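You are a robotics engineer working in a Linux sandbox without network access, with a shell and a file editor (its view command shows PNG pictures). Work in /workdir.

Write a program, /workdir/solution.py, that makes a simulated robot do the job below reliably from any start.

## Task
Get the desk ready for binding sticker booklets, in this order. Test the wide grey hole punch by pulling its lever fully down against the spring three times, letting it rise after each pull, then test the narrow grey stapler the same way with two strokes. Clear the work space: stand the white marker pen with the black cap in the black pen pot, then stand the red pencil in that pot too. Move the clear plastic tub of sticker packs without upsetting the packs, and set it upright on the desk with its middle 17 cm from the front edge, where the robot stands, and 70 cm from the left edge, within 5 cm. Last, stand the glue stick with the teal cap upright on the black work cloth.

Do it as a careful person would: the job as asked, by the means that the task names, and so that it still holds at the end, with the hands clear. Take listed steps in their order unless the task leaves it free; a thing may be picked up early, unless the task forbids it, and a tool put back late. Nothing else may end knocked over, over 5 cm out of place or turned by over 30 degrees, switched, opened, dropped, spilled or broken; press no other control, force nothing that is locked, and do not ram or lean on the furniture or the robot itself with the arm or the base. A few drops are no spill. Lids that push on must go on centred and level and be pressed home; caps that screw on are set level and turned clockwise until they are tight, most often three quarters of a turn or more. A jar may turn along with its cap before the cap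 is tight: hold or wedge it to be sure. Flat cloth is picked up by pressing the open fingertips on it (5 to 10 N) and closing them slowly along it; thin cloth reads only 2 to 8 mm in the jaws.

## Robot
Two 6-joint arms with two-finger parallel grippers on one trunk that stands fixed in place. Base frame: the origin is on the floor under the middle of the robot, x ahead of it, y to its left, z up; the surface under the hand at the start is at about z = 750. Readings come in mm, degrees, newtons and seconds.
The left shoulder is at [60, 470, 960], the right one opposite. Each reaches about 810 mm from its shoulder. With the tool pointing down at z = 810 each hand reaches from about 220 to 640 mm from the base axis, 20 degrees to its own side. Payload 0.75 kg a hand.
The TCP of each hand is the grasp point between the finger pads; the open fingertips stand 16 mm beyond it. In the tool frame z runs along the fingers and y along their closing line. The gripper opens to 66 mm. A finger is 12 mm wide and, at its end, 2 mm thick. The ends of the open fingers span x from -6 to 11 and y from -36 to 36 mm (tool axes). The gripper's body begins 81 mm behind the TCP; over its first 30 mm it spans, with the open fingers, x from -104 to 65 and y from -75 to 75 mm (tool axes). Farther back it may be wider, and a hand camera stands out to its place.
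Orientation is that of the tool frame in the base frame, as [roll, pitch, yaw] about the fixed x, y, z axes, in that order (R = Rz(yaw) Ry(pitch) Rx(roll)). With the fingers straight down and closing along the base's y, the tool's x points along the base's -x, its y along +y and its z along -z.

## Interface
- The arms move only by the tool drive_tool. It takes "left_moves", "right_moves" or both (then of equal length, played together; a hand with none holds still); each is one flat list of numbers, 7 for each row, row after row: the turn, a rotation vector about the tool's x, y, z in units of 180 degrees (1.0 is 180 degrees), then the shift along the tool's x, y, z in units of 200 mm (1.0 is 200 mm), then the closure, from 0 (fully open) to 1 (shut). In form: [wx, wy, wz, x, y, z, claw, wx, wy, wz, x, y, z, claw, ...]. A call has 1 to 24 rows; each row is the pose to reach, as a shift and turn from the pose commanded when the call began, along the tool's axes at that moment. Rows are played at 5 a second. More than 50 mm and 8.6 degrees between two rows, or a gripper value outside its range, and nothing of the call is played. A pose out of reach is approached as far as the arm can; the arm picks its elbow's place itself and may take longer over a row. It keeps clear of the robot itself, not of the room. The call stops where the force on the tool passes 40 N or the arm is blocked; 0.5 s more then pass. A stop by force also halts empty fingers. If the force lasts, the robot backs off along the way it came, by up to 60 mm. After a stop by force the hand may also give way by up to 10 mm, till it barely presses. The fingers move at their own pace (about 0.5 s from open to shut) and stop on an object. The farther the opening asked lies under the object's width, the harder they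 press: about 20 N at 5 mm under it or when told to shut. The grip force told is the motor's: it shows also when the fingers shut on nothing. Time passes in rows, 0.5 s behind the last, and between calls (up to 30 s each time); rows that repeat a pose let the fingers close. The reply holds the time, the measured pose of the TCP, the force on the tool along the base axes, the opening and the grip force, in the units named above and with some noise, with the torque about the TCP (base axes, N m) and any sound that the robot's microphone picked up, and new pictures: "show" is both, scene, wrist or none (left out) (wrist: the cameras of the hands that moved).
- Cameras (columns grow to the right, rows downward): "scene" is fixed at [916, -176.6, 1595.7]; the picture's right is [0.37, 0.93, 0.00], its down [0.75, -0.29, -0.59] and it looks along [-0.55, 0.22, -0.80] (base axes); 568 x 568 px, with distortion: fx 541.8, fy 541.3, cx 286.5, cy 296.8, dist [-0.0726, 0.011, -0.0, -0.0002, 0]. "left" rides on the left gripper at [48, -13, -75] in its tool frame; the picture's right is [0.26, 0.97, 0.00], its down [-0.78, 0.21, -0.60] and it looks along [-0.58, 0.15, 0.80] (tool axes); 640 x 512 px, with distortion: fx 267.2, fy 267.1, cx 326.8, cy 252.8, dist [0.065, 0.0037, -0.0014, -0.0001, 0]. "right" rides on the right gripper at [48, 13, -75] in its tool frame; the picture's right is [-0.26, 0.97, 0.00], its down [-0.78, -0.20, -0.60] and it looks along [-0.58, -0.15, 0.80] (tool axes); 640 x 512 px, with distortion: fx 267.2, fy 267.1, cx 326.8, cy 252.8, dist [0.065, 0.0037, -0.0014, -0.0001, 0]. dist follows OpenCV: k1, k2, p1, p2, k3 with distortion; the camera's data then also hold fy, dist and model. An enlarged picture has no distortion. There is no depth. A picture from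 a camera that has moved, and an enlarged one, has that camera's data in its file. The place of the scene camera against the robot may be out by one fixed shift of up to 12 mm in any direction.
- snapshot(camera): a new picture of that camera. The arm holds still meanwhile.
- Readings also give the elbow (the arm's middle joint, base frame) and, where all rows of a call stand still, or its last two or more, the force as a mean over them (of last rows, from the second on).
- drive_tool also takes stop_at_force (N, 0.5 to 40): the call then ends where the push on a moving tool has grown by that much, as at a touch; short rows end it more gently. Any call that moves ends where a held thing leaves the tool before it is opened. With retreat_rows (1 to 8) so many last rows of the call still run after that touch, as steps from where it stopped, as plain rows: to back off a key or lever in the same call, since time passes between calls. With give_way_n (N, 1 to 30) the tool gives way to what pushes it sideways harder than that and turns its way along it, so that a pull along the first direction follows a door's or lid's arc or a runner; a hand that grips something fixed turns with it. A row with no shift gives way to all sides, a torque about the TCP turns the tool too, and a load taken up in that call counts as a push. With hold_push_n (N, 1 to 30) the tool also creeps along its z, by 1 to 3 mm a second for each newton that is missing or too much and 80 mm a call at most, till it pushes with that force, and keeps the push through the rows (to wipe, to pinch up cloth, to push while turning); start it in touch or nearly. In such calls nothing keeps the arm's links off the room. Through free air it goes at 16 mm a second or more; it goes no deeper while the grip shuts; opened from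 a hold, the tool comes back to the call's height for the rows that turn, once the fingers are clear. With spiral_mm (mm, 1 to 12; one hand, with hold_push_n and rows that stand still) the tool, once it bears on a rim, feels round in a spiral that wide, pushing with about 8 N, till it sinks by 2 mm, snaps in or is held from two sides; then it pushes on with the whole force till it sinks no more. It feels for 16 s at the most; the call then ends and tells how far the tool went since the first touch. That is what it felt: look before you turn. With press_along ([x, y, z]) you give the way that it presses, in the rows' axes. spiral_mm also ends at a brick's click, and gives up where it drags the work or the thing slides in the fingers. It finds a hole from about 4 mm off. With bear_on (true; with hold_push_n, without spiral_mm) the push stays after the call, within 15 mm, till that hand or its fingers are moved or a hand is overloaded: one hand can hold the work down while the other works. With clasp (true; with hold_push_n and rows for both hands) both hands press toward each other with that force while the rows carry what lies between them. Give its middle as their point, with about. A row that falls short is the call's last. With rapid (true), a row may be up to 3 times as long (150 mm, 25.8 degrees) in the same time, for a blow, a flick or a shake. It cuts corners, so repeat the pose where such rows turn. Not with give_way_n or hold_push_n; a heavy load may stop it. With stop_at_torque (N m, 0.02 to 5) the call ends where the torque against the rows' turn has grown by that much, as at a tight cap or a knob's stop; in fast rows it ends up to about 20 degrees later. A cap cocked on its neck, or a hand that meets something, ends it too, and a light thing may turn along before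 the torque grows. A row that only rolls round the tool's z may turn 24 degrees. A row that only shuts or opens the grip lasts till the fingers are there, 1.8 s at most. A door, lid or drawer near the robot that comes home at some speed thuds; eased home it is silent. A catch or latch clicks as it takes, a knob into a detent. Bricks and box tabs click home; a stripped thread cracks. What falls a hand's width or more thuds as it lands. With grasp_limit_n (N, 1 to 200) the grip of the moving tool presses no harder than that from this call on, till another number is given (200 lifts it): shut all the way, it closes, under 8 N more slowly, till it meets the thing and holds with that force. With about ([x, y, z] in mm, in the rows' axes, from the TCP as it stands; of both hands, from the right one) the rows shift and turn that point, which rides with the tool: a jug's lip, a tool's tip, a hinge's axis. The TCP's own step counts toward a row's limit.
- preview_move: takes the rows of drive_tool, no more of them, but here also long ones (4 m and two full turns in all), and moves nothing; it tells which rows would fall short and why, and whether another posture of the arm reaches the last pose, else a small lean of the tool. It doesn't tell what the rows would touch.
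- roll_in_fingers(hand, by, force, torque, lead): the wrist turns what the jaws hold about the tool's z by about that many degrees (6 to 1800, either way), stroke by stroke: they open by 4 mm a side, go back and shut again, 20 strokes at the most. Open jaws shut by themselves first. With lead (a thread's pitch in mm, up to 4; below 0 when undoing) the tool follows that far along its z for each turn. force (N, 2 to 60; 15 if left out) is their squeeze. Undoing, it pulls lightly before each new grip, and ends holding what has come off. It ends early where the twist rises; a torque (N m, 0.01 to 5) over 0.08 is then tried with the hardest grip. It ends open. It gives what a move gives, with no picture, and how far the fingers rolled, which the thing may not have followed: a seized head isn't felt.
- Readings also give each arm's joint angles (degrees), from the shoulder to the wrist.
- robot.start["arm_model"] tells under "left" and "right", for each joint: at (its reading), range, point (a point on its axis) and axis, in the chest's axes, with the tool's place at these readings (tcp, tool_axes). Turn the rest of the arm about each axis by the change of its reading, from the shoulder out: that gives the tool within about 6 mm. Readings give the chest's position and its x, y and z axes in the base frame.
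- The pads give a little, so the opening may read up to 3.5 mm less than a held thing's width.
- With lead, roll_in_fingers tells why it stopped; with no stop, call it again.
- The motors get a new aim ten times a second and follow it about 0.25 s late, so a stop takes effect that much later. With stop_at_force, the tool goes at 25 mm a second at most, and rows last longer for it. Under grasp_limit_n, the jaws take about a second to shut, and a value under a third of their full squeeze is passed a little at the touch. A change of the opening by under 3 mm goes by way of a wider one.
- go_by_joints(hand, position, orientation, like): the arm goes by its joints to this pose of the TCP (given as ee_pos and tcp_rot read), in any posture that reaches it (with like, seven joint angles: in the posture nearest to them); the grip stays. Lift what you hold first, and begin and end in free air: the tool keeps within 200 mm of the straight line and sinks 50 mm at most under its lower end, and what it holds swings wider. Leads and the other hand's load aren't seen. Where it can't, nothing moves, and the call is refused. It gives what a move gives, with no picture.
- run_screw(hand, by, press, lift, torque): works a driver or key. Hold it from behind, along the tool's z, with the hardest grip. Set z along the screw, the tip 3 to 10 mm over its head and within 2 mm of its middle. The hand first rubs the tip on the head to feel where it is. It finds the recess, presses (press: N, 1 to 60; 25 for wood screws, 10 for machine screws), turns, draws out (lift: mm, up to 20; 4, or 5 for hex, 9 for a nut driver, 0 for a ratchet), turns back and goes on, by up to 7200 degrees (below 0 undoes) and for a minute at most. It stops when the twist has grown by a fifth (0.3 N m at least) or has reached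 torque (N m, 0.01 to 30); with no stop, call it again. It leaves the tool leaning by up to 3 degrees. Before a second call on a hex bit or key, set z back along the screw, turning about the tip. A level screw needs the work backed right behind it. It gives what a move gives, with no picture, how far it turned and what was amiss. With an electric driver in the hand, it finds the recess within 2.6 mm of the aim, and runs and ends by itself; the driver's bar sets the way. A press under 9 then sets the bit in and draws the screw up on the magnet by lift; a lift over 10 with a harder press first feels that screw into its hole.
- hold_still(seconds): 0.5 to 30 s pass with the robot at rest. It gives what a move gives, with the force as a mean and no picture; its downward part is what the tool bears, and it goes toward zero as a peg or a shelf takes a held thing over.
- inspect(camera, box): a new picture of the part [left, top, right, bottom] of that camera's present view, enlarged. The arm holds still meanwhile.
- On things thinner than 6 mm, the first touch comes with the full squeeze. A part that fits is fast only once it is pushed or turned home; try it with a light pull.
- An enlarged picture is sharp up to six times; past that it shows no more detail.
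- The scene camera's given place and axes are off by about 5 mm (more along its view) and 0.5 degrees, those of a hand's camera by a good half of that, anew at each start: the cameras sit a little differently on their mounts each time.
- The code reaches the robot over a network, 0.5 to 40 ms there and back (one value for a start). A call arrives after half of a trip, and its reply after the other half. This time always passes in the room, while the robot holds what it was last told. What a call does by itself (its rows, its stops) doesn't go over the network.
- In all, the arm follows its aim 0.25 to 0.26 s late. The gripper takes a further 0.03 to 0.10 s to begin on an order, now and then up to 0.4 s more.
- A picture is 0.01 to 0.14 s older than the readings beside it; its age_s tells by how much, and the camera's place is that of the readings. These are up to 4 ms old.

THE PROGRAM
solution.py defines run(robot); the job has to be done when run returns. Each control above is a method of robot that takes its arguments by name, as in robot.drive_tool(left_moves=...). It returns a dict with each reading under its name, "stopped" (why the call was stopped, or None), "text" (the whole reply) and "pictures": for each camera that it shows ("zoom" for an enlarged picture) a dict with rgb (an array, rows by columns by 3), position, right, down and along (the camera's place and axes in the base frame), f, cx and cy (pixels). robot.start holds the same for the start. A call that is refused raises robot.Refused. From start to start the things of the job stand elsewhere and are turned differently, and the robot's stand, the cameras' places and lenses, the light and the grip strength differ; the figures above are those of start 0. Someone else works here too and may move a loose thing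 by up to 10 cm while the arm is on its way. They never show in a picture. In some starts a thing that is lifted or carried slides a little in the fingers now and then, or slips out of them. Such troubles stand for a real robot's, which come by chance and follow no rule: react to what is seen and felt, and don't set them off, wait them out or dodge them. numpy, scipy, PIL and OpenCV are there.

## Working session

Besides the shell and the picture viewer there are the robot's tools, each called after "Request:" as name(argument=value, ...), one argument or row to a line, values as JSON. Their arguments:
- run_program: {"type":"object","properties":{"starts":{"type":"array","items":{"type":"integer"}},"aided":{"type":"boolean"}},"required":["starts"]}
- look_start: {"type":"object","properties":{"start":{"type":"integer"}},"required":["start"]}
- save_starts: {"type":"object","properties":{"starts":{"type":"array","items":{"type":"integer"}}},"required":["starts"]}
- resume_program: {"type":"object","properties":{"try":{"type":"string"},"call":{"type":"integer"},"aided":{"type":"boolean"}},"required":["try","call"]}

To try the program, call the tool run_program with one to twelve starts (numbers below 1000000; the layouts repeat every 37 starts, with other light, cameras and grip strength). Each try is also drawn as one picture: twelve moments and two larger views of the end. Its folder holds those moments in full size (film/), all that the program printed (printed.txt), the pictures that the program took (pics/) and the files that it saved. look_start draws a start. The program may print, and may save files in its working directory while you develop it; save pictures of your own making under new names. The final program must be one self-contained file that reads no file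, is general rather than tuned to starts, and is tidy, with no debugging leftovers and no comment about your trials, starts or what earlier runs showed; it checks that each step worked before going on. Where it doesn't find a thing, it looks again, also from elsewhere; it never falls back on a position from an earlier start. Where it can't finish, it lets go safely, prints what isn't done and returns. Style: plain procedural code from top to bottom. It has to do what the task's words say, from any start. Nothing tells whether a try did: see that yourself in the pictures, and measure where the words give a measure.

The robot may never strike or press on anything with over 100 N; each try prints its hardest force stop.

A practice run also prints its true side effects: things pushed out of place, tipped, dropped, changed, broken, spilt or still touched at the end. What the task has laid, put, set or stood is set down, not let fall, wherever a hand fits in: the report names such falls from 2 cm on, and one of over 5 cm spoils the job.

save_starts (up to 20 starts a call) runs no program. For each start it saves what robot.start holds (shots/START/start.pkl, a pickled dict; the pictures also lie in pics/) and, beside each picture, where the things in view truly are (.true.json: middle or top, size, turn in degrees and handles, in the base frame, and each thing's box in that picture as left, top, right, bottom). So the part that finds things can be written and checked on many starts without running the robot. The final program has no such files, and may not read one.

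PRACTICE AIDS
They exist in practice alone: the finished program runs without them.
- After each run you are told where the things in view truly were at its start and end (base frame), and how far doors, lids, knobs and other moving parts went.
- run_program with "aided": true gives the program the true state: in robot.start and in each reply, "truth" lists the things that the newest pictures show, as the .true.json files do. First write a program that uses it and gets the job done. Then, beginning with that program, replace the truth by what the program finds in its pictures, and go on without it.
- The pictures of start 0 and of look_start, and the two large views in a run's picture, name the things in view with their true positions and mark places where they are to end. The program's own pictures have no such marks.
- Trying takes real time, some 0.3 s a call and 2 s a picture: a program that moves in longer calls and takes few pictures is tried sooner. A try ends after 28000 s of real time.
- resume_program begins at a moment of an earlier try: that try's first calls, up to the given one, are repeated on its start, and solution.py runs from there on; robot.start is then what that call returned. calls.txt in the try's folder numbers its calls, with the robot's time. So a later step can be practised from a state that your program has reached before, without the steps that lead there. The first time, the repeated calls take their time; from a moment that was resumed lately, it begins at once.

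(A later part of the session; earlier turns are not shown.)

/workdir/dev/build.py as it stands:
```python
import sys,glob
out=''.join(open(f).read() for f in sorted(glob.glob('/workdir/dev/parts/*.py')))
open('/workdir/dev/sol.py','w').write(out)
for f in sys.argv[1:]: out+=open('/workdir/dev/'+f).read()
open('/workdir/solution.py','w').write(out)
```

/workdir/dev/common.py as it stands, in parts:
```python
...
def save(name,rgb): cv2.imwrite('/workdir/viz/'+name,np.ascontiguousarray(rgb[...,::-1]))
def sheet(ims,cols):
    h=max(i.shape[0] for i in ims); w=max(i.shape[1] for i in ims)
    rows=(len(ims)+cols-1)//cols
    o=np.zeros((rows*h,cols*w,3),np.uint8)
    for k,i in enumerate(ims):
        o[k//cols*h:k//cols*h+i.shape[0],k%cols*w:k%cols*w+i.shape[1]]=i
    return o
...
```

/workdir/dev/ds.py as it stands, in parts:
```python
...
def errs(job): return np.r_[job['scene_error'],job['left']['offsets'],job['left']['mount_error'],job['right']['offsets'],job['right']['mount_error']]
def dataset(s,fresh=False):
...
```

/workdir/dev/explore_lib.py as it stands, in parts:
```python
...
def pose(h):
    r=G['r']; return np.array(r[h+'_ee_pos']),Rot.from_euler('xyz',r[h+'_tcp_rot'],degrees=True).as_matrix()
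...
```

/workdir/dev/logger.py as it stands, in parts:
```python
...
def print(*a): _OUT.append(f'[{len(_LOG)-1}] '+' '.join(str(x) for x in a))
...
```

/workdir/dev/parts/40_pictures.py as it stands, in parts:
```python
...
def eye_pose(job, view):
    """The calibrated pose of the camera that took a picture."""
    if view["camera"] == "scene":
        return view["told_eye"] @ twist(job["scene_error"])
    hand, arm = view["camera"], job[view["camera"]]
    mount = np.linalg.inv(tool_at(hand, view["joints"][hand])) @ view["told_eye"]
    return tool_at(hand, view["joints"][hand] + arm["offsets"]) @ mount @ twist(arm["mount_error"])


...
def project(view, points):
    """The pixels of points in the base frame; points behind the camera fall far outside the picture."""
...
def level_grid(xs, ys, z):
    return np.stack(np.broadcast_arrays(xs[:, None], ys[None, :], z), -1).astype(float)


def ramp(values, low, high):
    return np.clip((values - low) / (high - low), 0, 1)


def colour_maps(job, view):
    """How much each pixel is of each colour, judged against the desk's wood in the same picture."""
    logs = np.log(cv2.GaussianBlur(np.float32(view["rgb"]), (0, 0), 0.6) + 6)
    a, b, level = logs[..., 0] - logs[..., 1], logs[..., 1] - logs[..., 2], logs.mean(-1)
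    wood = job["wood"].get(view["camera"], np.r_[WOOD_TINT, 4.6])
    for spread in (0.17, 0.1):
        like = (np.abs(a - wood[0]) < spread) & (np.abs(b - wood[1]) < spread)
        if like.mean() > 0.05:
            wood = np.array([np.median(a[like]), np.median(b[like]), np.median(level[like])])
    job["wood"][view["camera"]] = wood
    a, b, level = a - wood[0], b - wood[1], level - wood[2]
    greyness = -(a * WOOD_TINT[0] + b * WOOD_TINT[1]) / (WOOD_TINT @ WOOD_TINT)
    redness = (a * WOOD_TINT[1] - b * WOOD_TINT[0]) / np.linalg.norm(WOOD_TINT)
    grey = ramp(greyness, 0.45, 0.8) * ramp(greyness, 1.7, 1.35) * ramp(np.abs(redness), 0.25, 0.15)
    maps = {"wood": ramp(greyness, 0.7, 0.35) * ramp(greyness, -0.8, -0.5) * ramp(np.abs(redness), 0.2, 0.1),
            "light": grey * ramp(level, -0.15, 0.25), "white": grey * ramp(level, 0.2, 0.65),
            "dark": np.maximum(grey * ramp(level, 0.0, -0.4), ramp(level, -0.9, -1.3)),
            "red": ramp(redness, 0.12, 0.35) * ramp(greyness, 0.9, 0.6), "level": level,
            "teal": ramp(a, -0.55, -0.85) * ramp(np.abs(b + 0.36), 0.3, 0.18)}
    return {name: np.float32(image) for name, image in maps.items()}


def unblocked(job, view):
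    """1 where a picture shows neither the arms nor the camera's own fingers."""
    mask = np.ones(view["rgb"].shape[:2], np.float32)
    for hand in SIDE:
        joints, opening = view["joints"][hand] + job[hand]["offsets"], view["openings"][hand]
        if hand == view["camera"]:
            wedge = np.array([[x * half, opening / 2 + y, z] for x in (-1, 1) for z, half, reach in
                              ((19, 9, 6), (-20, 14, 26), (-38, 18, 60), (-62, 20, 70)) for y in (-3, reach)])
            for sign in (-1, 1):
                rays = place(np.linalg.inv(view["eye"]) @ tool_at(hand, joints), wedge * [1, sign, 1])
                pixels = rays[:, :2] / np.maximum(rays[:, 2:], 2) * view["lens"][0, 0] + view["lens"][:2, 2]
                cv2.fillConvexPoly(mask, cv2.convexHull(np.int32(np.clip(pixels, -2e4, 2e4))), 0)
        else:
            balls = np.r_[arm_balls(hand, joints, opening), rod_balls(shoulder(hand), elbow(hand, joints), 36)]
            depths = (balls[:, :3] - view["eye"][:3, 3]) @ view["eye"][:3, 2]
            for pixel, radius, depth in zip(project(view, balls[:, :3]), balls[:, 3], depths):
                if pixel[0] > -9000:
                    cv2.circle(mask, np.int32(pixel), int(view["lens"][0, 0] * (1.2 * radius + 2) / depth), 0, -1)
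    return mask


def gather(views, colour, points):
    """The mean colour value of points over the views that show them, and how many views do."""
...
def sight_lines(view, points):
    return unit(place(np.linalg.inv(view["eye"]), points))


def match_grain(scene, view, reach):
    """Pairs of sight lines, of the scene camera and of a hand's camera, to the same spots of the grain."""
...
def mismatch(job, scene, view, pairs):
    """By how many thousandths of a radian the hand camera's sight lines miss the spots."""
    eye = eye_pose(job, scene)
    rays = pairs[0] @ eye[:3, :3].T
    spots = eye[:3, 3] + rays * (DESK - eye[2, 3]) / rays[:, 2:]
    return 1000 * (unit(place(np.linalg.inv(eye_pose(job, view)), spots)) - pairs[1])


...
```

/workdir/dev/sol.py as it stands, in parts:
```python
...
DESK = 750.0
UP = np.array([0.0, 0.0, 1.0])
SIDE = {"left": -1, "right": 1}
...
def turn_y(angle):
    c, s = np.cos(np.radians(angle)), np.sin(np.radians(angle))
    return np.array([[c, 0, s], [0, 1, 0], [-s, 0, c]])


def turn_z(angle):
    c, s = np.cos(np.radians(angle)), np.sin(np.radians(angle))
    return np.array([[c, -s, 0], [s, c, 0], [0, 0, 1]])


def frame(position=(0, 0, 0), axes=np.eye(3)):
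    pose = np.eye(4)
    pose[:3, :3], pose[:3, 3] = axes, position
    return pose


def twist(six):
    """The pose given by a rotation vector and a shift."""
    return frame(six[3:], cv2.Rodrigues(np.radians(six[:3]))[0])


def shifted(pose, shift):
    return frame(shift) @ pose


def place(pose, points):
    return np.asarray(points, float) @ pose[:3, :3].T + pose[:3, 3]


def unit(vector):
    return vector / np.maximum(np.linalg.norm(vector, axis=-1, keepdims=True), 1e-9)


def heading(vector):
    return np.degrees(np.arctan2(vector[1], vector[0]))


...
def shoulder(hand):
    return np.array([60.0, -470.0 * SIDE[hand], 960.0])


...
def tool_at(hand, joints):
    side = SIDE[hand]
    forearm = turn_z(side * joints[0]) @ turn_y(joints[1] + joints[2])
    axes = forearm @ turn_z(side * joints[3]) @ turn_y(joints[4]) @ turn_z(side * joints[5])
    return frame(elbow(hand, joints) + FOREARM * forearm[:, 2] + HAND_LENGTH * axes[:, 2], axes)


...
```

View /workdir/viz/a.png

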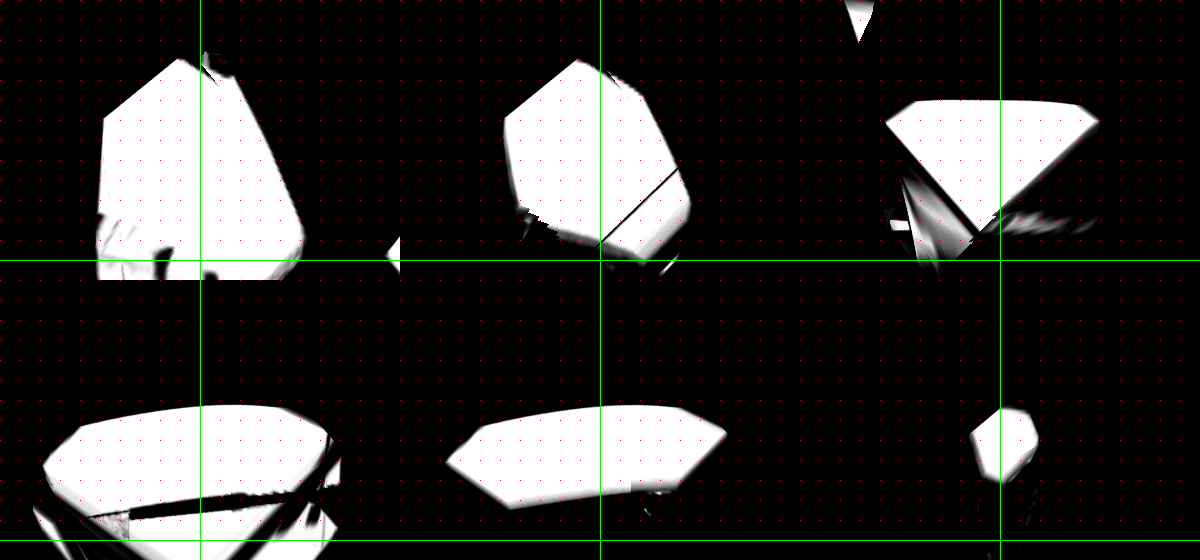

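View /workdir/viz/b.png

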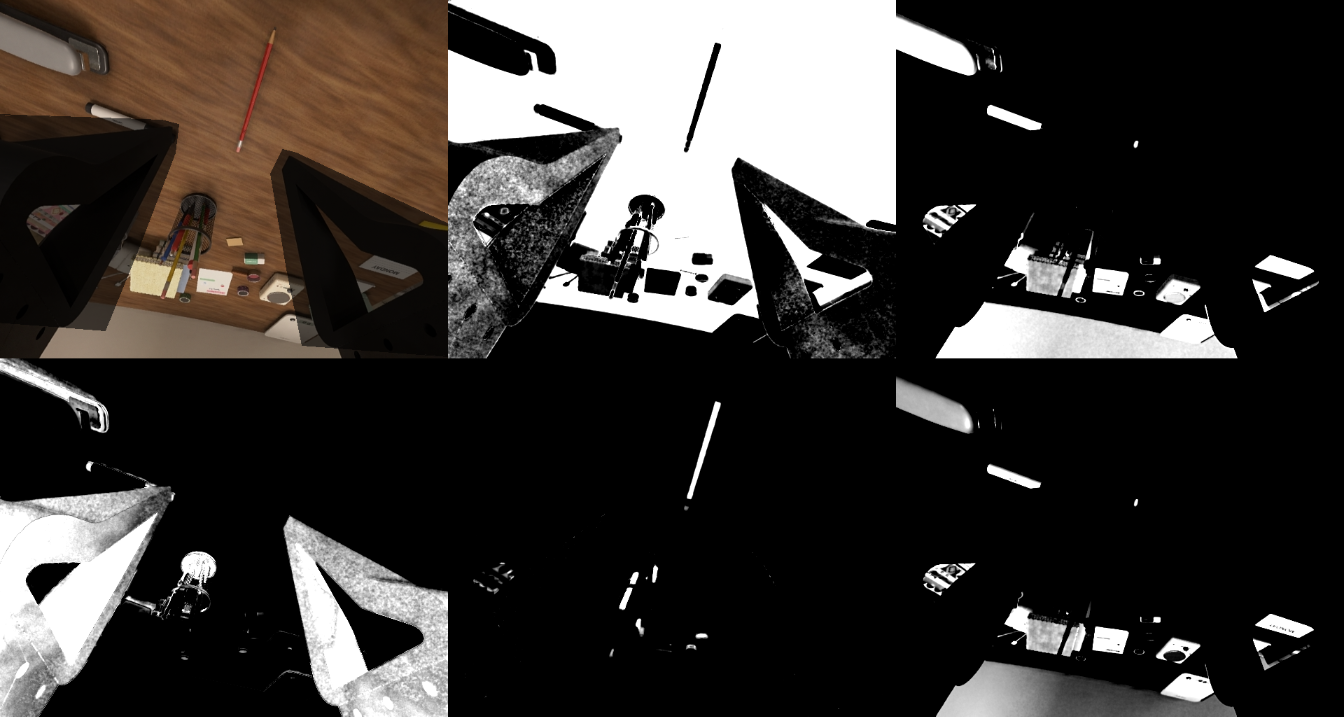

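```bash
cd /workdir/dev; python3 - <<'E'
s=open('parts/40_pictures.py').read()
s=s.replace("((19, 9, 6), (-20, 14, 26), (-38, 18, 60), (-62, 20, 70))","((19, 9, 6), (-20, 14, 26), (-38, 18, 60), (-72, 24, 70))")
s=s.replace('''"red": ramp(redness, 0.12, 0.35) * ramp(greyness, 0.9, 0.6), "level": level,''','''"red": ramp(redness, 0.12, 0.35) * ramp(greyness, 0.9, 0.6), "level": level,
            "bright": ramp(level, -0.1, 1.0) * ramp(greyness, 0.3, 0.7),''')
open('parts/40_pictures.py','w').write(s)
E
cat > parts/50_finding.py <<'E'


# ------------------------------------------------------------------------------------------ finding things

def sleeve(start, end, radius, count=6, around=8):
    """Points on a cylinder round the x axis."""
    angles = np.arange(count * around) * 2 * np.pi * (1 + 1 / (count * around)) / around
    return np.c_[np.linspace(start, end, len(angles)), radius * np.cos(angles), radius * np.sin(angles)]


def outline(length, width, rounding, z, count=48):
    """Points round a level rectangle with these half sides, widened all round by the rounding."""
    angles = np.radians(np.arange(0, 360, 5) + 2.5)
    ways = np.c_[np.cos(angles), np.sin(angles)]
    corners = np.sign(ways) * [length, width] + rounding * ways
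    corners = np.r_[corners, corners[:1]]
    along = np.r_[0, np.cumsum(np.linalg.norm(np.diff(corners, axis=0), axis=1))]
    spots = np.linspace(0, along[-1], count, endpoint=False)
    return np.c_[np.interp(spots, along, corners[:, 0]), np.interp(spots, along, corners[:, 1]), np.full(count, z)]


def sloped(points, rise):
    return points + points[:, :1] * rise * UP


def resting(height, yaws):
    return [frame((0, 0, DESK + height), turn_z(yaw)) for yaw in yaws]


# A look is a list of (colour, weight, points in the thing's own frame). Rods lie along their x axis, and the
# levers rise toward +x. A footprint is the half length, half width, rounding and height of the thing as an obstacle.
KINDS = {
    "hole punch": {
        "look": [("light", 0.7, sloped(outline(34, 44, 6, 58, 32), 0.25)),
                 ("light", 0.3, sloped(outline(15, 22, 6, 58, 12), 0.25)),
                 ("light", -0.6, sloped(outline(46, 54, 8, 58, 40), 0.25)),
                 ("wood", -0.2, outline(44, 49, 6, 6, 32)), ("wood", 0.2, outline(52, 57, 10, 3, 32))],
        "rests": resting(0, range(0, 360, 10)), "footprint": (46, 51, 7, 76), "least": 0.5},
    "stapler": {
        "look": [("light", 1.0, sleeve(-70, 56, 9, 5) @ turn_y(-6).T + [0, 0, 47]),
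                 ("light", -0.6, sleeve(-70, 56, 24, 5) @ turn_y(-6).T + [0, 0, 47]),
                 ("light", -0.2, np.r_[sleeve(-92, -80, 8, 1), sleeve(66, 78, 8, 1)] @ turn_y(-6).T + [0, 0, 47]),
                 ("wood", -0.3, outline(66, 10, 6, 5, 32)), ("wood", 0.3, outline(70, 14, 12, 3, 32))],
        "rests": resting(0, range(0, 360, 6)), "footprint": (66, 10, 10, 60), "least": 0.5},
    "marker": {
        "look": [("white", 0.7, sleeve(-15, 58, 5)), ("white", -0.5, sleeve(-15, 58, 14)),
                 ("white", -0.3, np.r_[sleeve(-32, -19, 4, 2), sleeve(62, 75, 4, 2)]),
                 ("dark", 0.3, sleeve(-64, -20, 6, 3)), ("wood", 0.25, sleeve(-66, 66, 14))],
        "rests": resting(9, range(0, 360, 6)), "footprint": (60, 0, 10, 19), "least": 0.45,
        "length": 135.0, "radius": 9.0},
    "pencil": {
        "look": [("red", 1.0, sleeve(-67, 62, 2)), ("red", -0.6, sleeve(-67, 62, 7)),
                 ("red", -0.3, np.r_[sleeve(-84, -71, 1.5, 2), sleeve(65, 75, 1.5, 2)]),
                 ("wood", -0.15, sleeve(65, 85, 2, 2)), ("wood", 0.15, sleeve(-92, -72, 2, 2))],
        "rests": resting(4, range(0, 360, 3)), "footprint": (82, 0, 5, 9), "least": 0.45,
        "length": 172.0, "radius": 4.0},
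    "glue stick": {
        "look": [("teal", 0.7, sleeve(10, 44, 8)), ("teal", -0.4, sleeve(10, 44, 19)),
                 ("teal", -0.2, np.r_[sleeve(-20, -4, 4, 2), sleeve(56, 70, 4, 2)]),
                 ("light", 0.3, sleeve(-46, 0, 8)), ("light", -0.15, sleeve(-46, 0, 19))],
        "rests": [frame((0, 0, DESK + 48.5), turn_y(-90))] + resting(12.5, range(0, 360, 10)),
        "footprint": (37, 0, 13, 26), "least": 0.35, "length": 97.0, "radius": 12.5},
    "pen pot": {
        "look": [("dark", 0.3, np.r_[outline(0, 0, 36, 4, 24), outline(0, 0, 22, 4, 12)]),
                 ("dark", 0.3, outline(0, 0, 40, 96)), ("wood", -0.3, outline(0, 0, 40, 96)),
                 ("wood", -0.2, outline(0, 0, 39, 3)), ("wood", 0.3, outline(0, 0, 46, 96)),
                 ("wood", 0.3, outline(0, 0, 46, 3))],
        "rests": resting(0, [0]), "footprint": (0, 0, 45, 176), "least": 0.3},
    "tub": {
        "look": [("bright", 1.5, outline(89, 53.5, 19, 65, 80)), ("bright", -0.75, outline(89, 53.5, 25, 65, 80)),
                 ("bright", -0.75, outline(89, 53.5, 13, 65, 80)),
                 ("wood", -0.3, outline(80, 45, 15, 62)), ("wood", 0.3, outline(89, 53.5, 30, 62))],
        "rests": resting(0, range(0, 180, 3)), "footprint": (89, 53.5, 21, 72), "least": 0.25},
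}


def likeness(views, look_of, poses):
    """How well the pictures show this look at each of the poses."""
    total = 0
    for colour, weight, points in look_of:
        placed = np.einsum("nij,kj->nki", poses[:, :3, :3], points) + poses[:, None, :3, 3]
        total = total + weight * gather(views, colour, placed)[0].mean(1)
    return total


def refine(views, look_of, pose, spread, rounds=7):
    """Move a pose to where the look fits best. The spread is a turn and a shift along the base's axes."""
    chance, mean, spread = np.random.default_rng(0), np.zeros(6), np.array(spread, float)

    def varied(steps):
        poses = np.tile(pose, (len(steps), 1, 1))
        poses[:, :3, :3] = Rotation.from_rotvec(steps[:, :3], degrees=True).as_matrix() @ pose[:3, :3]
        poses[:, :3, 3] += steps[:, 3:]
        return poses

    for _ in range(rounds):
        steps = mean + spread * chance.standard_normal((60 * np.count_nonzero(spread), 6))
        best = steps[np.argsort(-likeness(views, look_of, varied(steps)))[:len(steps) // 9]]
        mean, spread = best.mean(0), 0.75 * best.std(0) + 0.25 * spread
    return varied(mean[None])[0], likeness(views, look_of, varied(mean[None]))[0]


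def settle_on_desk(views, kind, pose):
    turning = 3.0 if len(kind["rests"]) > 1 and pose[2, 0] < 0.5 else 0.0
    return refine(views, kind["look"], pose, (0, 0, turning, 4, 4, 0))


def search(views, kind, middle, half):
    """The best resting pose of a thing within a rectangle of the desk, and its likeness."""
    step, border = 3.0, 40
    xs, ys = (np.arange(m - h - border * step, m + h + border * step, step) for m, h in zip(middle, half))
    inner, layers, best, rests = (slice(border, -border),) * 2, {}, -9.0, 0
    for k, rest in enumerate(kind["rests"]):
        total = np.zeros((len(xs) - 2 * border, len(ys) - 2 * border), np.float32)
        for colour, weight, points in kind["look"]:
            for i, j, level in np.round(place(rest, points) / [step, step, 2 * step]).astype(int):
                if (colour, level) not in layers:
                    layers[colour, level] = gather(views, colour, level_grid(xs, ys, level * 2 * step))[0]
                total += weight / len(points) * layers[colour, level][border + i:i - border or None,
                                                                      border + j:j - border or None]
        best, rests = np.maximum(best, total), np.where(total > best, k, rests)
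    found = []
    for _ in range(3):
        i, j = np.unravel_index(best.argmax(), best.shape)
        start = shifted(kind["rests"][rests[i, j]], [xs[i + border], ys[j + border], 0])
        found.append(settle_on_desk(views, kind, start))
        best[max(i - 6, 0):i + 7, max(j - 6, 0):j + 7] = -9
    return found
E
python3 build.py x2.py logger.py
cat > t2.py <<'E'
from ds import *
NAMES={'hole punch':('hole punch',-90),'stapler':('stapler',180),'marker':('marker pen',0),'pencil':('pencil',0),'glue stick':('glue stick',None),'pen pot':('pen pot',None),'tub':('sticker tub',0)}
def tpose(T,n):
    t=T.get(NAMES[n][0]); 
    if t is None: return None
    return np.array(t.get('centre',t.get('top'))),(None if NAMES[n][1] is None else t['yaw']+NAMES[n][1])
def err(T,n,p):
    t=tpose(T,n)
    if t is None: return str(p[:2,3])
    return '%5.1f %5.1f %4.0f'%(*(p[:2,3]-t[0][:2]),0 if t[1] is None else (heading(p[:2,0])-t[1]+180)%360-180)
if __name__=='__main__':
  for s in map(int,sys.argv[2:]):
    job,scene,views,zooms,T=dataset(s)
    for n in (KINDS if sys.argv[1]=='all' else sys.argv[1].split(',')):
        t=time.time(); f=search([scene],KINDS[n],(460,25),(280,600)); t=time.time()-t
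        p,sc=max(f,key=lambda x:x[1]); other=max([x[1] for x in f if np.linalg.norm(x[0][:2,3]-p[:2,3])>30]+[-1])
        p2,s2=settle_on_desk([scene]+views,KINDS[n],p)
        z=min(zooms,key=lambda v:np.linalg.norm(project(v,p[:3,3])-284)); p3,s3=settle_on_desk([z],KINDS[n],p)
        print('%2d %-10s %.1fs scene %s  %.2f (%.2f) | all %s  %.2f | zoom %s  %.2f'%(s,n,t,err(T,n,p),sc,other,err(T,n,p2),s2,err(T,n,p3),s3))
E
export OMP_NUM_THREADS=1; (python3 t2.py all 1 2 >o1 & python3 t2.py all 5 6 > o2; wait); cat o1 o2 | sort -k2,2 -s
```

```text
 1 glue stick 1.1s scene  -0.9  -3.5    0  0.80 (0.74) | all  -2.1  -3.4    0  0.63 | zoom  -0.7  -1.8    0  0.76
 5 glue stick 1.1s scene  -0.1  -3.5    0  0.83 (0.72) | all   1.7  -0.3    0  0.59 | zoom   1.0  -1.5    0  0.79
 1 hole punch 0.6s scene  -7.8  -2.6   -2  0.98 (-1.00) | all  -3.3  -4.6    0  1.02 | zoom  -8.1  -2.7   -2  0.99
 5 hole punch 0.6s scene  -5.7  -1.1  108  0.93 (-1.00) | all   5.2  -2.5   97  0.78 | zoom  -4.5  -0.1  110  0.92
 1 marker     1.1s scene  -0.2  -1.5  177  0.90 (0.74) | all   1.7  -3.5 -180  0.79 | zoom  -0.1  -1.0  179  0.96
 5 marker     1.0s scene  -1.3  -7.6  179  0.92 (0.74) | all   1.1  -5.1  179  0.85 | zoom  -1.7  -7.7 -179  0.98
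 1 pen pot    0.3s scene -46.8 -703.1    0  0.69 (0.68) | all -55.7 -690.6    0  0.50 | zoom -49.7 -704.5    0  0.00
 5 pen pot    0.4s scene -28.0 -612.2    0  0.67 (0.65) | all -27.1 -607.8    0  0.61 | zoom -30.8 -604.5    0  0.45
 1 pencil     1.5s scene  -0.5  -5.9  180  0.86 (0.63) | all   1.3  -5.5  180  0.86 | zoom   0.7  -4.9  180  0.93
 5 pencil     1.3s scene  -0.7  -2.7 -179  0.85 (-1.00) | all   1.5  -2.5 -179  0.86 | zoom   0.5  -1.8 -179  0.94
 1 stapler    0.8s scene   2.6   0.2   -2  0.88 (0.70) | all   1.6  -1.5   -1  0.89 | zoom   6.1  -2.5   -1  0.92
 5 stapler    0.8s scene  -0.8   1.9    0  0.89 (-1.00) | all   0.4   0.8    0  0.89 | zoom   1.2   2.9    1  0.92Traceback (most recent call last):
  File "/workdir/dev/t2.py", line 15, in <module>
    t=time.time(); f=search([scene],KINDS[n],(460,25),(280,600)); t=time.time()-t
                     ~~~~~~^^^^^^^^^^^^^^^^^^^^^^^^^^^^^^^^^^^^^
  File "<string>", line 669, in search
ValueError: operands could not be broadcast together with shapes (187,400) (0,400) (187,400) 
Traceback (most recent call last):
  File "/workdir/dev/t2.py", line 15, in <module>
    t=time.time(); f=search([scene],KINDS[n],(460,25),(280,600)); t=time.time()-t
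                     ~~~~~~^^^^^^^^^^^^^^^^^^^^^^^^^^^^^^^^^^^^^
  File "<string>", line 669, in search
ValueError: operands could not be broadcast together with shapes (187,400) (0,400) (187,400) 
```

```bash
cd /workdir/dev; python3 - <<'E'
s=open('parts/50_finding.py').read()
s=s.replace("step, border = 3.0, 40","step, border = 3.0, 48")
a=s.index('''        "look": [("light", 0.7, sloped'''); b=s.index('''        "rests": resting(0, range(0, 360, 10))''')
s=s[:a]+'''        "look": [("light", 0.8, sloped(outline(39, 47, 4, 52, 40), 0.38)),
                 ("light", 0.2, sloped(outline(15, 22, 6, 56, 12), 0.38)),
                 ("light", -0.8, sloped(outline(47, 55, 5, 52, 40), 0.38)),
                 ("wood", -0.3, outline(42, 47, 6, 6, 32)), ("wood", 0.3, outline(48, 53, 10, 3, 32))],
'''+s[b:]
a=s.index('''        "look": [("dark", 0.3, np.r_[outline'''); b=s.index('''        "rests": resting(0, [0])''')
s=s[:a]+'''        "look": [("dark", 0.5, np.r_[outline(0, 0, 36, 4, 24), outline(0, 0, 22, 4, 12)]),
                 ("dark", -0.5, outline(0, 0, 46, 3)), ("wood", -0.3, outline(0, 0, 38, 4)),
                 ("wood", 0.3, outline(0, 0, 46, 3)), ("wood", -0.8, outline(0, 0, 40, 96)),
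                 ("wood", 0.8, outline(0, 0, 46, 96))],
'''+s[b:]
open('parts/50_finding.py','w').write(s)
s=open('t2.py').read()
s=s.replace("'marker pen',0","'marker pen',180").replace("'pencil',0","'pencil',180")
s=s.replace("f=search([scene],","f=search([scene]+(views if os.environ.get('ALL') else []),")
open('t2.py','w').write(s)
E
python3 build.py x2.py logger.py
cat > par.sh <<'E'
export OMP_NUM_THREADS=1; (python3 $1 $2 1 2 5 6 11 >o1 & python3 $1 $2 18 28 31 32 33 > o2; wait); cat o1 o2 | sort -k2,2 -s
E
sh par.sh t2.py "hole?punch" 2>/dev/null >/dev/null; sed -i "s/sys.argv\[1\].split(',')/sys.argv[1].replace('_',' ').split(',')/" t2.py; sh par.sh t2.py hole_punch,pen_pot,tub
```

```text
 1 hole punch 0.7s scene  -0.1  -3.6   -0  1.08 (-1.00) | all  -0.8  -4.1   -0  1.07 | zoom   3.9  -4.4   -0  1.07
 2 hole punch 0.8s scene   5.2   3.2    1  1.15 (0.92) | all   6.3   2.5    0  1.07 | zoom  10.2   4.4   -1  1.12
 5 hole punch 0.7s scene  -1.1  -5.1    0  1.10 (-1.00) | all  -0.8  -4.3    0  1.10 | zoom   0.0  -3.5   -0  1.09
 6 hole punch 0.7s scene   4.5  -1.9    2  1.03 (-1.00) | all   7.1  -0.2   -0  1.09 | zoom  11.7  -0.7   -1  0.99
11 hole punch 0.8s scene  -0.2  -2.4   -1  1.13 (-1.00) | all  -0.4  -3.7   -0  1.13 | zoom   0.9  -2.1   -1  1.14
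18 hole punch 0.7s scene  -0.5  -4.1   -1  1.09 (-1.00) | all  -0.3  -4.7   -0  0.98 | zoom   1.2  -4.1   -2  1.11
28 hole punch 0.8s scene   0.4  -9.1   -1  1.04 (-1.00) | all   0.8  -4.7   -1  1.08 | zoom   0.9  -5.1   -0  1.05
31 hole punch 0.7s scene   0.4  -2.8    0  1.13 (-1.00) | all   1.1  -1.6   -0  1.06 | zoom   1.2   0.4    1  1.14
32 hole punch 0.6s scene  -1.2   5.4   -1  1.10 (-1.00) | all   0.2   3.4   -0  1.05 | zoom  -0.8   5.2   -0  1.12
33 hole punch 0.8s scene  -4.2   1.2    2  1.07 (-1.00) | all  -0.8   5.8    1  1.07 | zoom   0.6   4.5   -1  1.00
 1 pen pot    0.3s scene   3.4  -4.4    0  0.79 (0.37) | all   5.4  -8.1    0  0.71 | zoom   3.9  -8.1    0  1.00
 2 pen pot    0.4s scene   1.9  10.4    0  0.77 (0.33) | all   4.8   8.0    0  0.59 | zoom   2.7  10.0    0  1.13
 5 pen pot    0.3s scene  -1.6  -2.6    0  0.85 (0.39) | all   0.1  -2.6    0  0.85 | zoom  -0.9  -2.5    0  1.06
 6 pen pot    0.3s scene   6.2  -0.4    0  0.80 (0.38) | all   7.9   0.4    0  0.74 | zoom   6.3   0.3    0  1.06
11 pen pot    0.3s scene   0.9  -1.2    0  0.75 (0.36) | all   3.0  -4.1    0  0.81 | zoom   2.3  -2.5    0  1.01
18 pen pot    0.3s scene   5.6 -10.2    0  0.69 (0.34) | all   7.1 -12.5    0  0.63 | zoom   6.5 -11.2    0  1.06
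28 pen pot    0.3s scene   0.6  -4.3    0  0.85 (0.35) | all   2.5  -2.6    0  0.75 | zoom   0.7  -3.2    0  1.15
31 pen pot    0.5s scene   3.8  -0.4    0  0.72 (0.34) | all   5.0  -0.9    0  0.68 | zoom   4.0   0.0    0  1.05
32 pen pot    0.3s scene  -4.0   9.2    0  0.64 (0.43) | all  -0.9   4.7    0  0.60 | zoom  -0.1   2.9    0  0.79
33 pen pot    0.4s scene  -5.4   9.4    0  0.87 (0.38) | all  -4.0  10.6    0  0.69 | zoom  -5.4  10.0    0  1.06
 1 tub        1.7s scene   0.5  -8.1  180  0.78 (0.42) | all   1.1  -8.6  179  0.56 | zoom   0.8  -7.9  180  1.03
 2 tub        1.9s scene   6.2   7.5 -179  0.73 (0.38) | all   6.7   6.5 -179  0.51 | zoom   6.5   7.6 -179  0.89
 5 tub        1.7s scene  -0.1  -2.7 -180  0.61 (0.32) | all  -0.1  -2.6  180  0.59 | zoom  -0.5  -1.8 -180  0.81
 6 tub        1.6s scene   7.2   1.1 -180  0.64 (0.41) | all   7.1   0.9 -180  0.51 | zoom   6.9   1.6 -180  0.85
11 tub        1.8s scene   0.8  -3.9  180  0.92 (0.48) | all   1.1  -4.4 -180  0.58 | zoom   1.7  -4.2  180  1.08
18 tub        1.7s scene   2.1 -10.9  179  0.78 (0.41) | all   2.6 -11.2  179  0.58 | zoom   2.7 -10.7  179  1.04
28 tub        1.7s scene   2.9  -3.4  180  0.39 (0.27) | all   2.1  -3.1  180  0.43 | zoom   1.8  -2.3  180  0.60
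31 tub        1.6s scene   3.7  -2.0  179  0.69 (0.36) | all   3.7  -1.6  180  0.53 | zoom   2.9  -0.6  180  0.88
32 tub        1.7s scene   0.3   5.0 -180  0.64 (0.35) | all   1.2   4.0 -180  0.53 | zoom   1.0   4.9 -180  0.83
33 tub        1.8s scene  -0.8  10.8 -179  0.50 (0.28) | all  -0.7   9.9 -180  0.49 | zoom  -1.5  11.4 -179  0.68
```

```bash
cd /workdir/dev; cat > t3.py <<'E'
from t2 import *
def run(s):
    job,scene,views,zooms,T=dataset(s); e0=errs(job)
    M=[(v,match_grain(scene,v,4)) for v in views]
    M=[(v,(p[0][k],p[1][k])) for v,p in M for k in [np.linalg.norm(mismatch(job,scene,v,p),axis=1)<10]]
    tub=settle_on_desk([scene],KINDS['tub'],frame((*T['sticker tub']['centre'][:2],750),turn_z(45)))[0][:3,3]+[0,0,65]
    ray=sight_lines(scene,tub[None])[0]
    spread=np.r_[0.5, 0.5, 0.5, 11, 11, 11, np.tile([1, 0.5, 0.6, 3.5, 2, 2.5, 0.3, 0.3, 0.3, 2.5, 2.5, 3.5], 2)]
    def eye(v,x,mode):
        h=v['camera']; k=list(SIDE).index(h); q=v['joints'][h]; b=x[30+9*k:39+9*k]
        mount=np.linalg.inv(tool_at(h,q))@v['told_eye']; off=x[6+12*k:12+12*k].copy()
        if 'sag' in mode:
            t=tool_at(h,q); r=np.hypot(*(t[:2,3]-shoulder(h)[:2])); off[1]+=b[6]*(r-400)/400*.1; off[2]+=b[7]*(r-400)/400*.1; off[4]+=b[8]*.1*np.hypot(*t[:2,2])
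        t=tool_at(h,q+off)
        if 'base' in mode: t=shifted(t,b[:3])
        if 'tilt' in mode: t=frame(shoulder(h))@twist(np.r_[b[3:5]*.1,0,0,0,0])@frame(-shoulder(h))@t
        return t@mount@twist(x[12+12*k:18+12*k])
    sp=np.r_[spread,np.full(18,5.)]
    out='%2d'%s
    for mode in('','base','tilt','sag','base tilt sag'):
        def res(u):
            x=u*sp; E=scene['told_eye']@twist(x[:6]); r=[]
            for v,p in M:
                rays=p[0]@E[:3,:3].T; spots=E[:3,3]+rays*(750-E[2,3])/rays[:,2:]
                m=1000*(unit(place(np.linalg.inv(eye(v,x,mode)),spots))-p[1])/2
                r.append((m/(1+(m**2).sum(1,keepdims=True))**.42).ravel()*.5)
            return np.concatenate(r+[u])
        f=least_squares(res,np.r_[e0,np.zeros(18)]/sp,max_nfev=30); x=f.x*sp
        E=scene['told_eye']@twist(x[:6]); r=E[:3,:3]@ray; p=E[:3,3]+r*(815-E[2,3])/r[2]
        out+=' | %s %.0f %s'%(mode,f.cost,p[:2]-T['sticker tub']['centre'][:2])
    print(out,sum(len(p[0]) for v,p in M),x[30:])
for s in map(int,sys.argv[2:]): run(s)
E
sh par.sh t3.py x
```

```text
 1 |  80 [ 0.7 -8.4] | base 75 [ 1.9 -3.4] | tilt 74 [ 0.7 -7.2] | sag 78 [ 1. -8.] | base tilt sag 69 [ 2.5 -2.7] 1540 [-3.5  2.   1.4 -1.9  3.1  0.   0.6 -1.5  0.4  3.1 -2.2  1.3 -0.3  0.4  0.  -1.6  1.8 -1.1]
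 2 |  111 [6.1 7.6] | base 104 [4.5 2.9] | tilt 105 [6.1 6.5] | sag 106 [5.9 6.9] | base tilt sag 94 [3.  2.3] 1649 [ 0.8 -4.4 -1.   1.6 -2.8  0.  -0.8  1.2  1.6 -1.9  2.7 -2.2  0.   1.5  0.  -0.1  1.6  0.2]
 5 |  70 [-0.1 -2.6] | base 66 [-2.2 -3.7] | tilt 62 [-0.1 -1.6] | sag 62 [ 0.1 -2.7] | base tilt sag 59 [-0.5 -4.1] 1756 [ 0.7  0.3  1.3  0.8  3.1 -0.  -2.3 -0.   0.5 -2.9 -0.2  0.5 -0.3  2.9 -0.   0.5 -1.7  0.7]
 6 |  57 [7.3 1.1] | base 54 [ 7.6 -0.8] | tilt 57 [7.4 1.4] | sag 56 [7.1 1.6] | base tilt sag 52 [ 7.8 -0.5] 1735 [ 1.9  0.7 -1.2 -0.9 -1.4  0.  -0.4  0.5 -0.3 -1.5 -1.1 -0.9  1.9  0.2  0.  -2.   0.7 -1.4]
11 |  60 [ 0.9 -3.9] | base 59 [-0.1 -5.5] | tilt 59 [ 1.  -4.3] | sag 60 [ 1. -4.] | base tilt sag 56 [-1.5 -5.7] 1681 [ 1.  -2.3 -1.4 -0.4 -1.8  0.  -0.7  1.6 -0.3 -0.9  1.7 -1.8 -1.2 -2.   0.   2.1 -0.5  0.3]
18 |  77 [  2.2 -11.2] | base 69 [ 3.1 -4.2] | tilt 70 [ 2.  -9.8] | sag 68 [  2.1 -11.1] | base tilt sag 61 [ 3.2 -3.4] 1665 [-3.8  2.3  1.1  2.3  2.   0.  -2.   2.5 -0.2  4.5 -0.6  0.9  2.5 -1.  -0.   0.2 -2.1  1. ]
28 |  52 [ 3.  -3.2] | base 52 [ 2.  -4.1] | tilt 50 [ 2.4 -4.5] | sag 51 [ 2.8 -3. ] | base tilt sag 49 [ 1.  -4.1] 1690 [ 0.1 -0.2 -1.2 -2.2 -1.9  0.  -1.1  1.6  0.  -1.   1.  -1.1 -1.7  1.1  0.   0.5 -1.7  0.6]
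31 |  80 [ 3.8 -1.8] | base 78 [ 3.2 -1.4] | tilt 69 [ 4.  -2.1] | sag 76 [ 3.6 -1.8] | base tilt sag 66 [ 2.3 -1.3] 1772 [-1.4 -0.4  0.4  3.2 -2.3 -0.  -0.4  0.7 -0.2 -0.   1.6 -1.4  1.3  1.1  0.  -2.1 -1.  -0. ]
32 |  88 [0.4 5.1] | base 78 [-0.5  0.7] | tilt 85 [0.7 4.1] | sag 85 [0.9 4.8] | base tilt sag 76 [-1.2  0.3] 1460 [ 1.2 -3.   1.4  0.6 -1.6  0.  -0.5  0.7  0.4 -2.7  1.7  0.7 -0.   1.8  0.  -1.8 -0.  -0.1]
33 |  107 [-0.6 10.8] | base 101 [1.7 6.2] | tilt 89 [-0.1  9.9] | sag 102 [-0.8 10.5] | base tilt sag 82 [0.8 6.1] 1700 [ 3.6 -2.3  1.   6.9 -1.7 -0.  -1.2  1.3 -1.3 -0.4  0.2 -0.4  1.1 -1.6 -0.  -0.3 -3.3 -0.2]
```

```bash
cd /workdir/dev; python3 - <<'E'
s=open('parts/50_finding.py').read()
s=s.replace('''"least": 0.25},
}''','''"least": 0.25},
    "desk corner": {
        "look": [("wood", 1.0, np.array([[x, -y, 0] for a in range(15, 135, 10) for x, y in ((a, 8), (8, a))])),
                 ("wood", -1.0, np.array([[x, -y, 0] for a in range(-5, 135, 10) for x, y in ((a, -8), (-8, a))]))],
        "rests": resting(0, [0]), "least": 0.3},
}''')
open('parts/50_finding.py','w').write(s)
E
python3 build.py x2.py logger.py; cat > t4.py <<'E'
from t2 import *
for s in map(int,sys.argv[2:]):
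    job,scene,views,zooms,T=dataset(s); t=T['desk front strip']['top']; t=np.array([t[0]-125,t[1]+900]); o='%2d %s'%(s,t)
    for V in ([views[6]],[views[0]],views[:7]):
        f=search(V,KINDS['desk corner'],(150,900),(200,330)); p,sc=max(f,key=lambda x:x[1]); other=max([x[1] for x in f if np.linalg.norm(x[0][:2,3]-p[:2,3])>50]+[-1])
        o+=' | %s %.2f (%.2f)'%(p[:2,3]-t,sc,other)
    print(o); save(f'c{s}.png',np.hstack([views[0]['rgb'],views[6]['rgb']])[::2,::2])
E
sh par.sh t4.py x; python3 -c "
from common import *
save('a.png',sheet([cv2.imread(f'../viz/c{s}.png')[...,::-1] for s in (1,2,6,11,28,33)],2))"
```

```text
 2 [ 100. 1000.] | [-0.1  4.2] 0.97 (0.55) | [219.7   7.4] 0.64 (-1.00) | [-0.1  4.2] 0.97 (0.55)
18 [ 150. 1000.] | [18.1 -3.6] 0.99 (0.56) | [210.7 -11.1] 0.55 (0.54) | [18.1 -3.6] 0.99 (0.56)
 5 [100. 900.] | [-1.2 -5.1] 1.00 (0.54) | [138.4  -3.4] 0.64 (-1.00) | [-1.2 -5.1] 1.00 (0.55)
32 [100. 950.] | [-0.9  0.8] 0.98 (0.54) | [170.4  -2.4] 0.68 (-1.00) | [-0.9  0.8] 0.98 (0.55)
 1 [150. 950.] | [10.4 -3.1] 1.00 (0.56) | [164.1  -8.5] 0.64 (-1.00) | [10.4 -3.1] 1.00 (0.56)
 6 [150. 750.] | [9.5 0.9] 1.00 (0.55) | [95.6 88. ] 0.64 (0.57) | [8.5 1.1] 0.75 (0.52)
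11 [150. 750.] | [ 6.2 -1.1] 1.00 (0.55) | [78.6 85.1] 0.64 (0.61) | [ 4.8 -0.2] 0.70 (0.53)
28 [150. 750.] | [ 3.6 -0.5] 0.99 (0.55) | [81.  88.8] 0.65 (-1.00) | [1.6 1.4] 0.75 (0.50)
31 [150. 950.] | [ 7. -0.] 1.00 (-1.00) | [161.5  -3.2] 0.64 (-1.00) | [ 7. -0.] 1.00 (0.56)
33 [150. 950.] | [-8.8  5.4] 0.97 (0.55) | [88.8  2.6] 0.68 (-1.00) | [-8.6  5.4] 0.98 (0.54)
```

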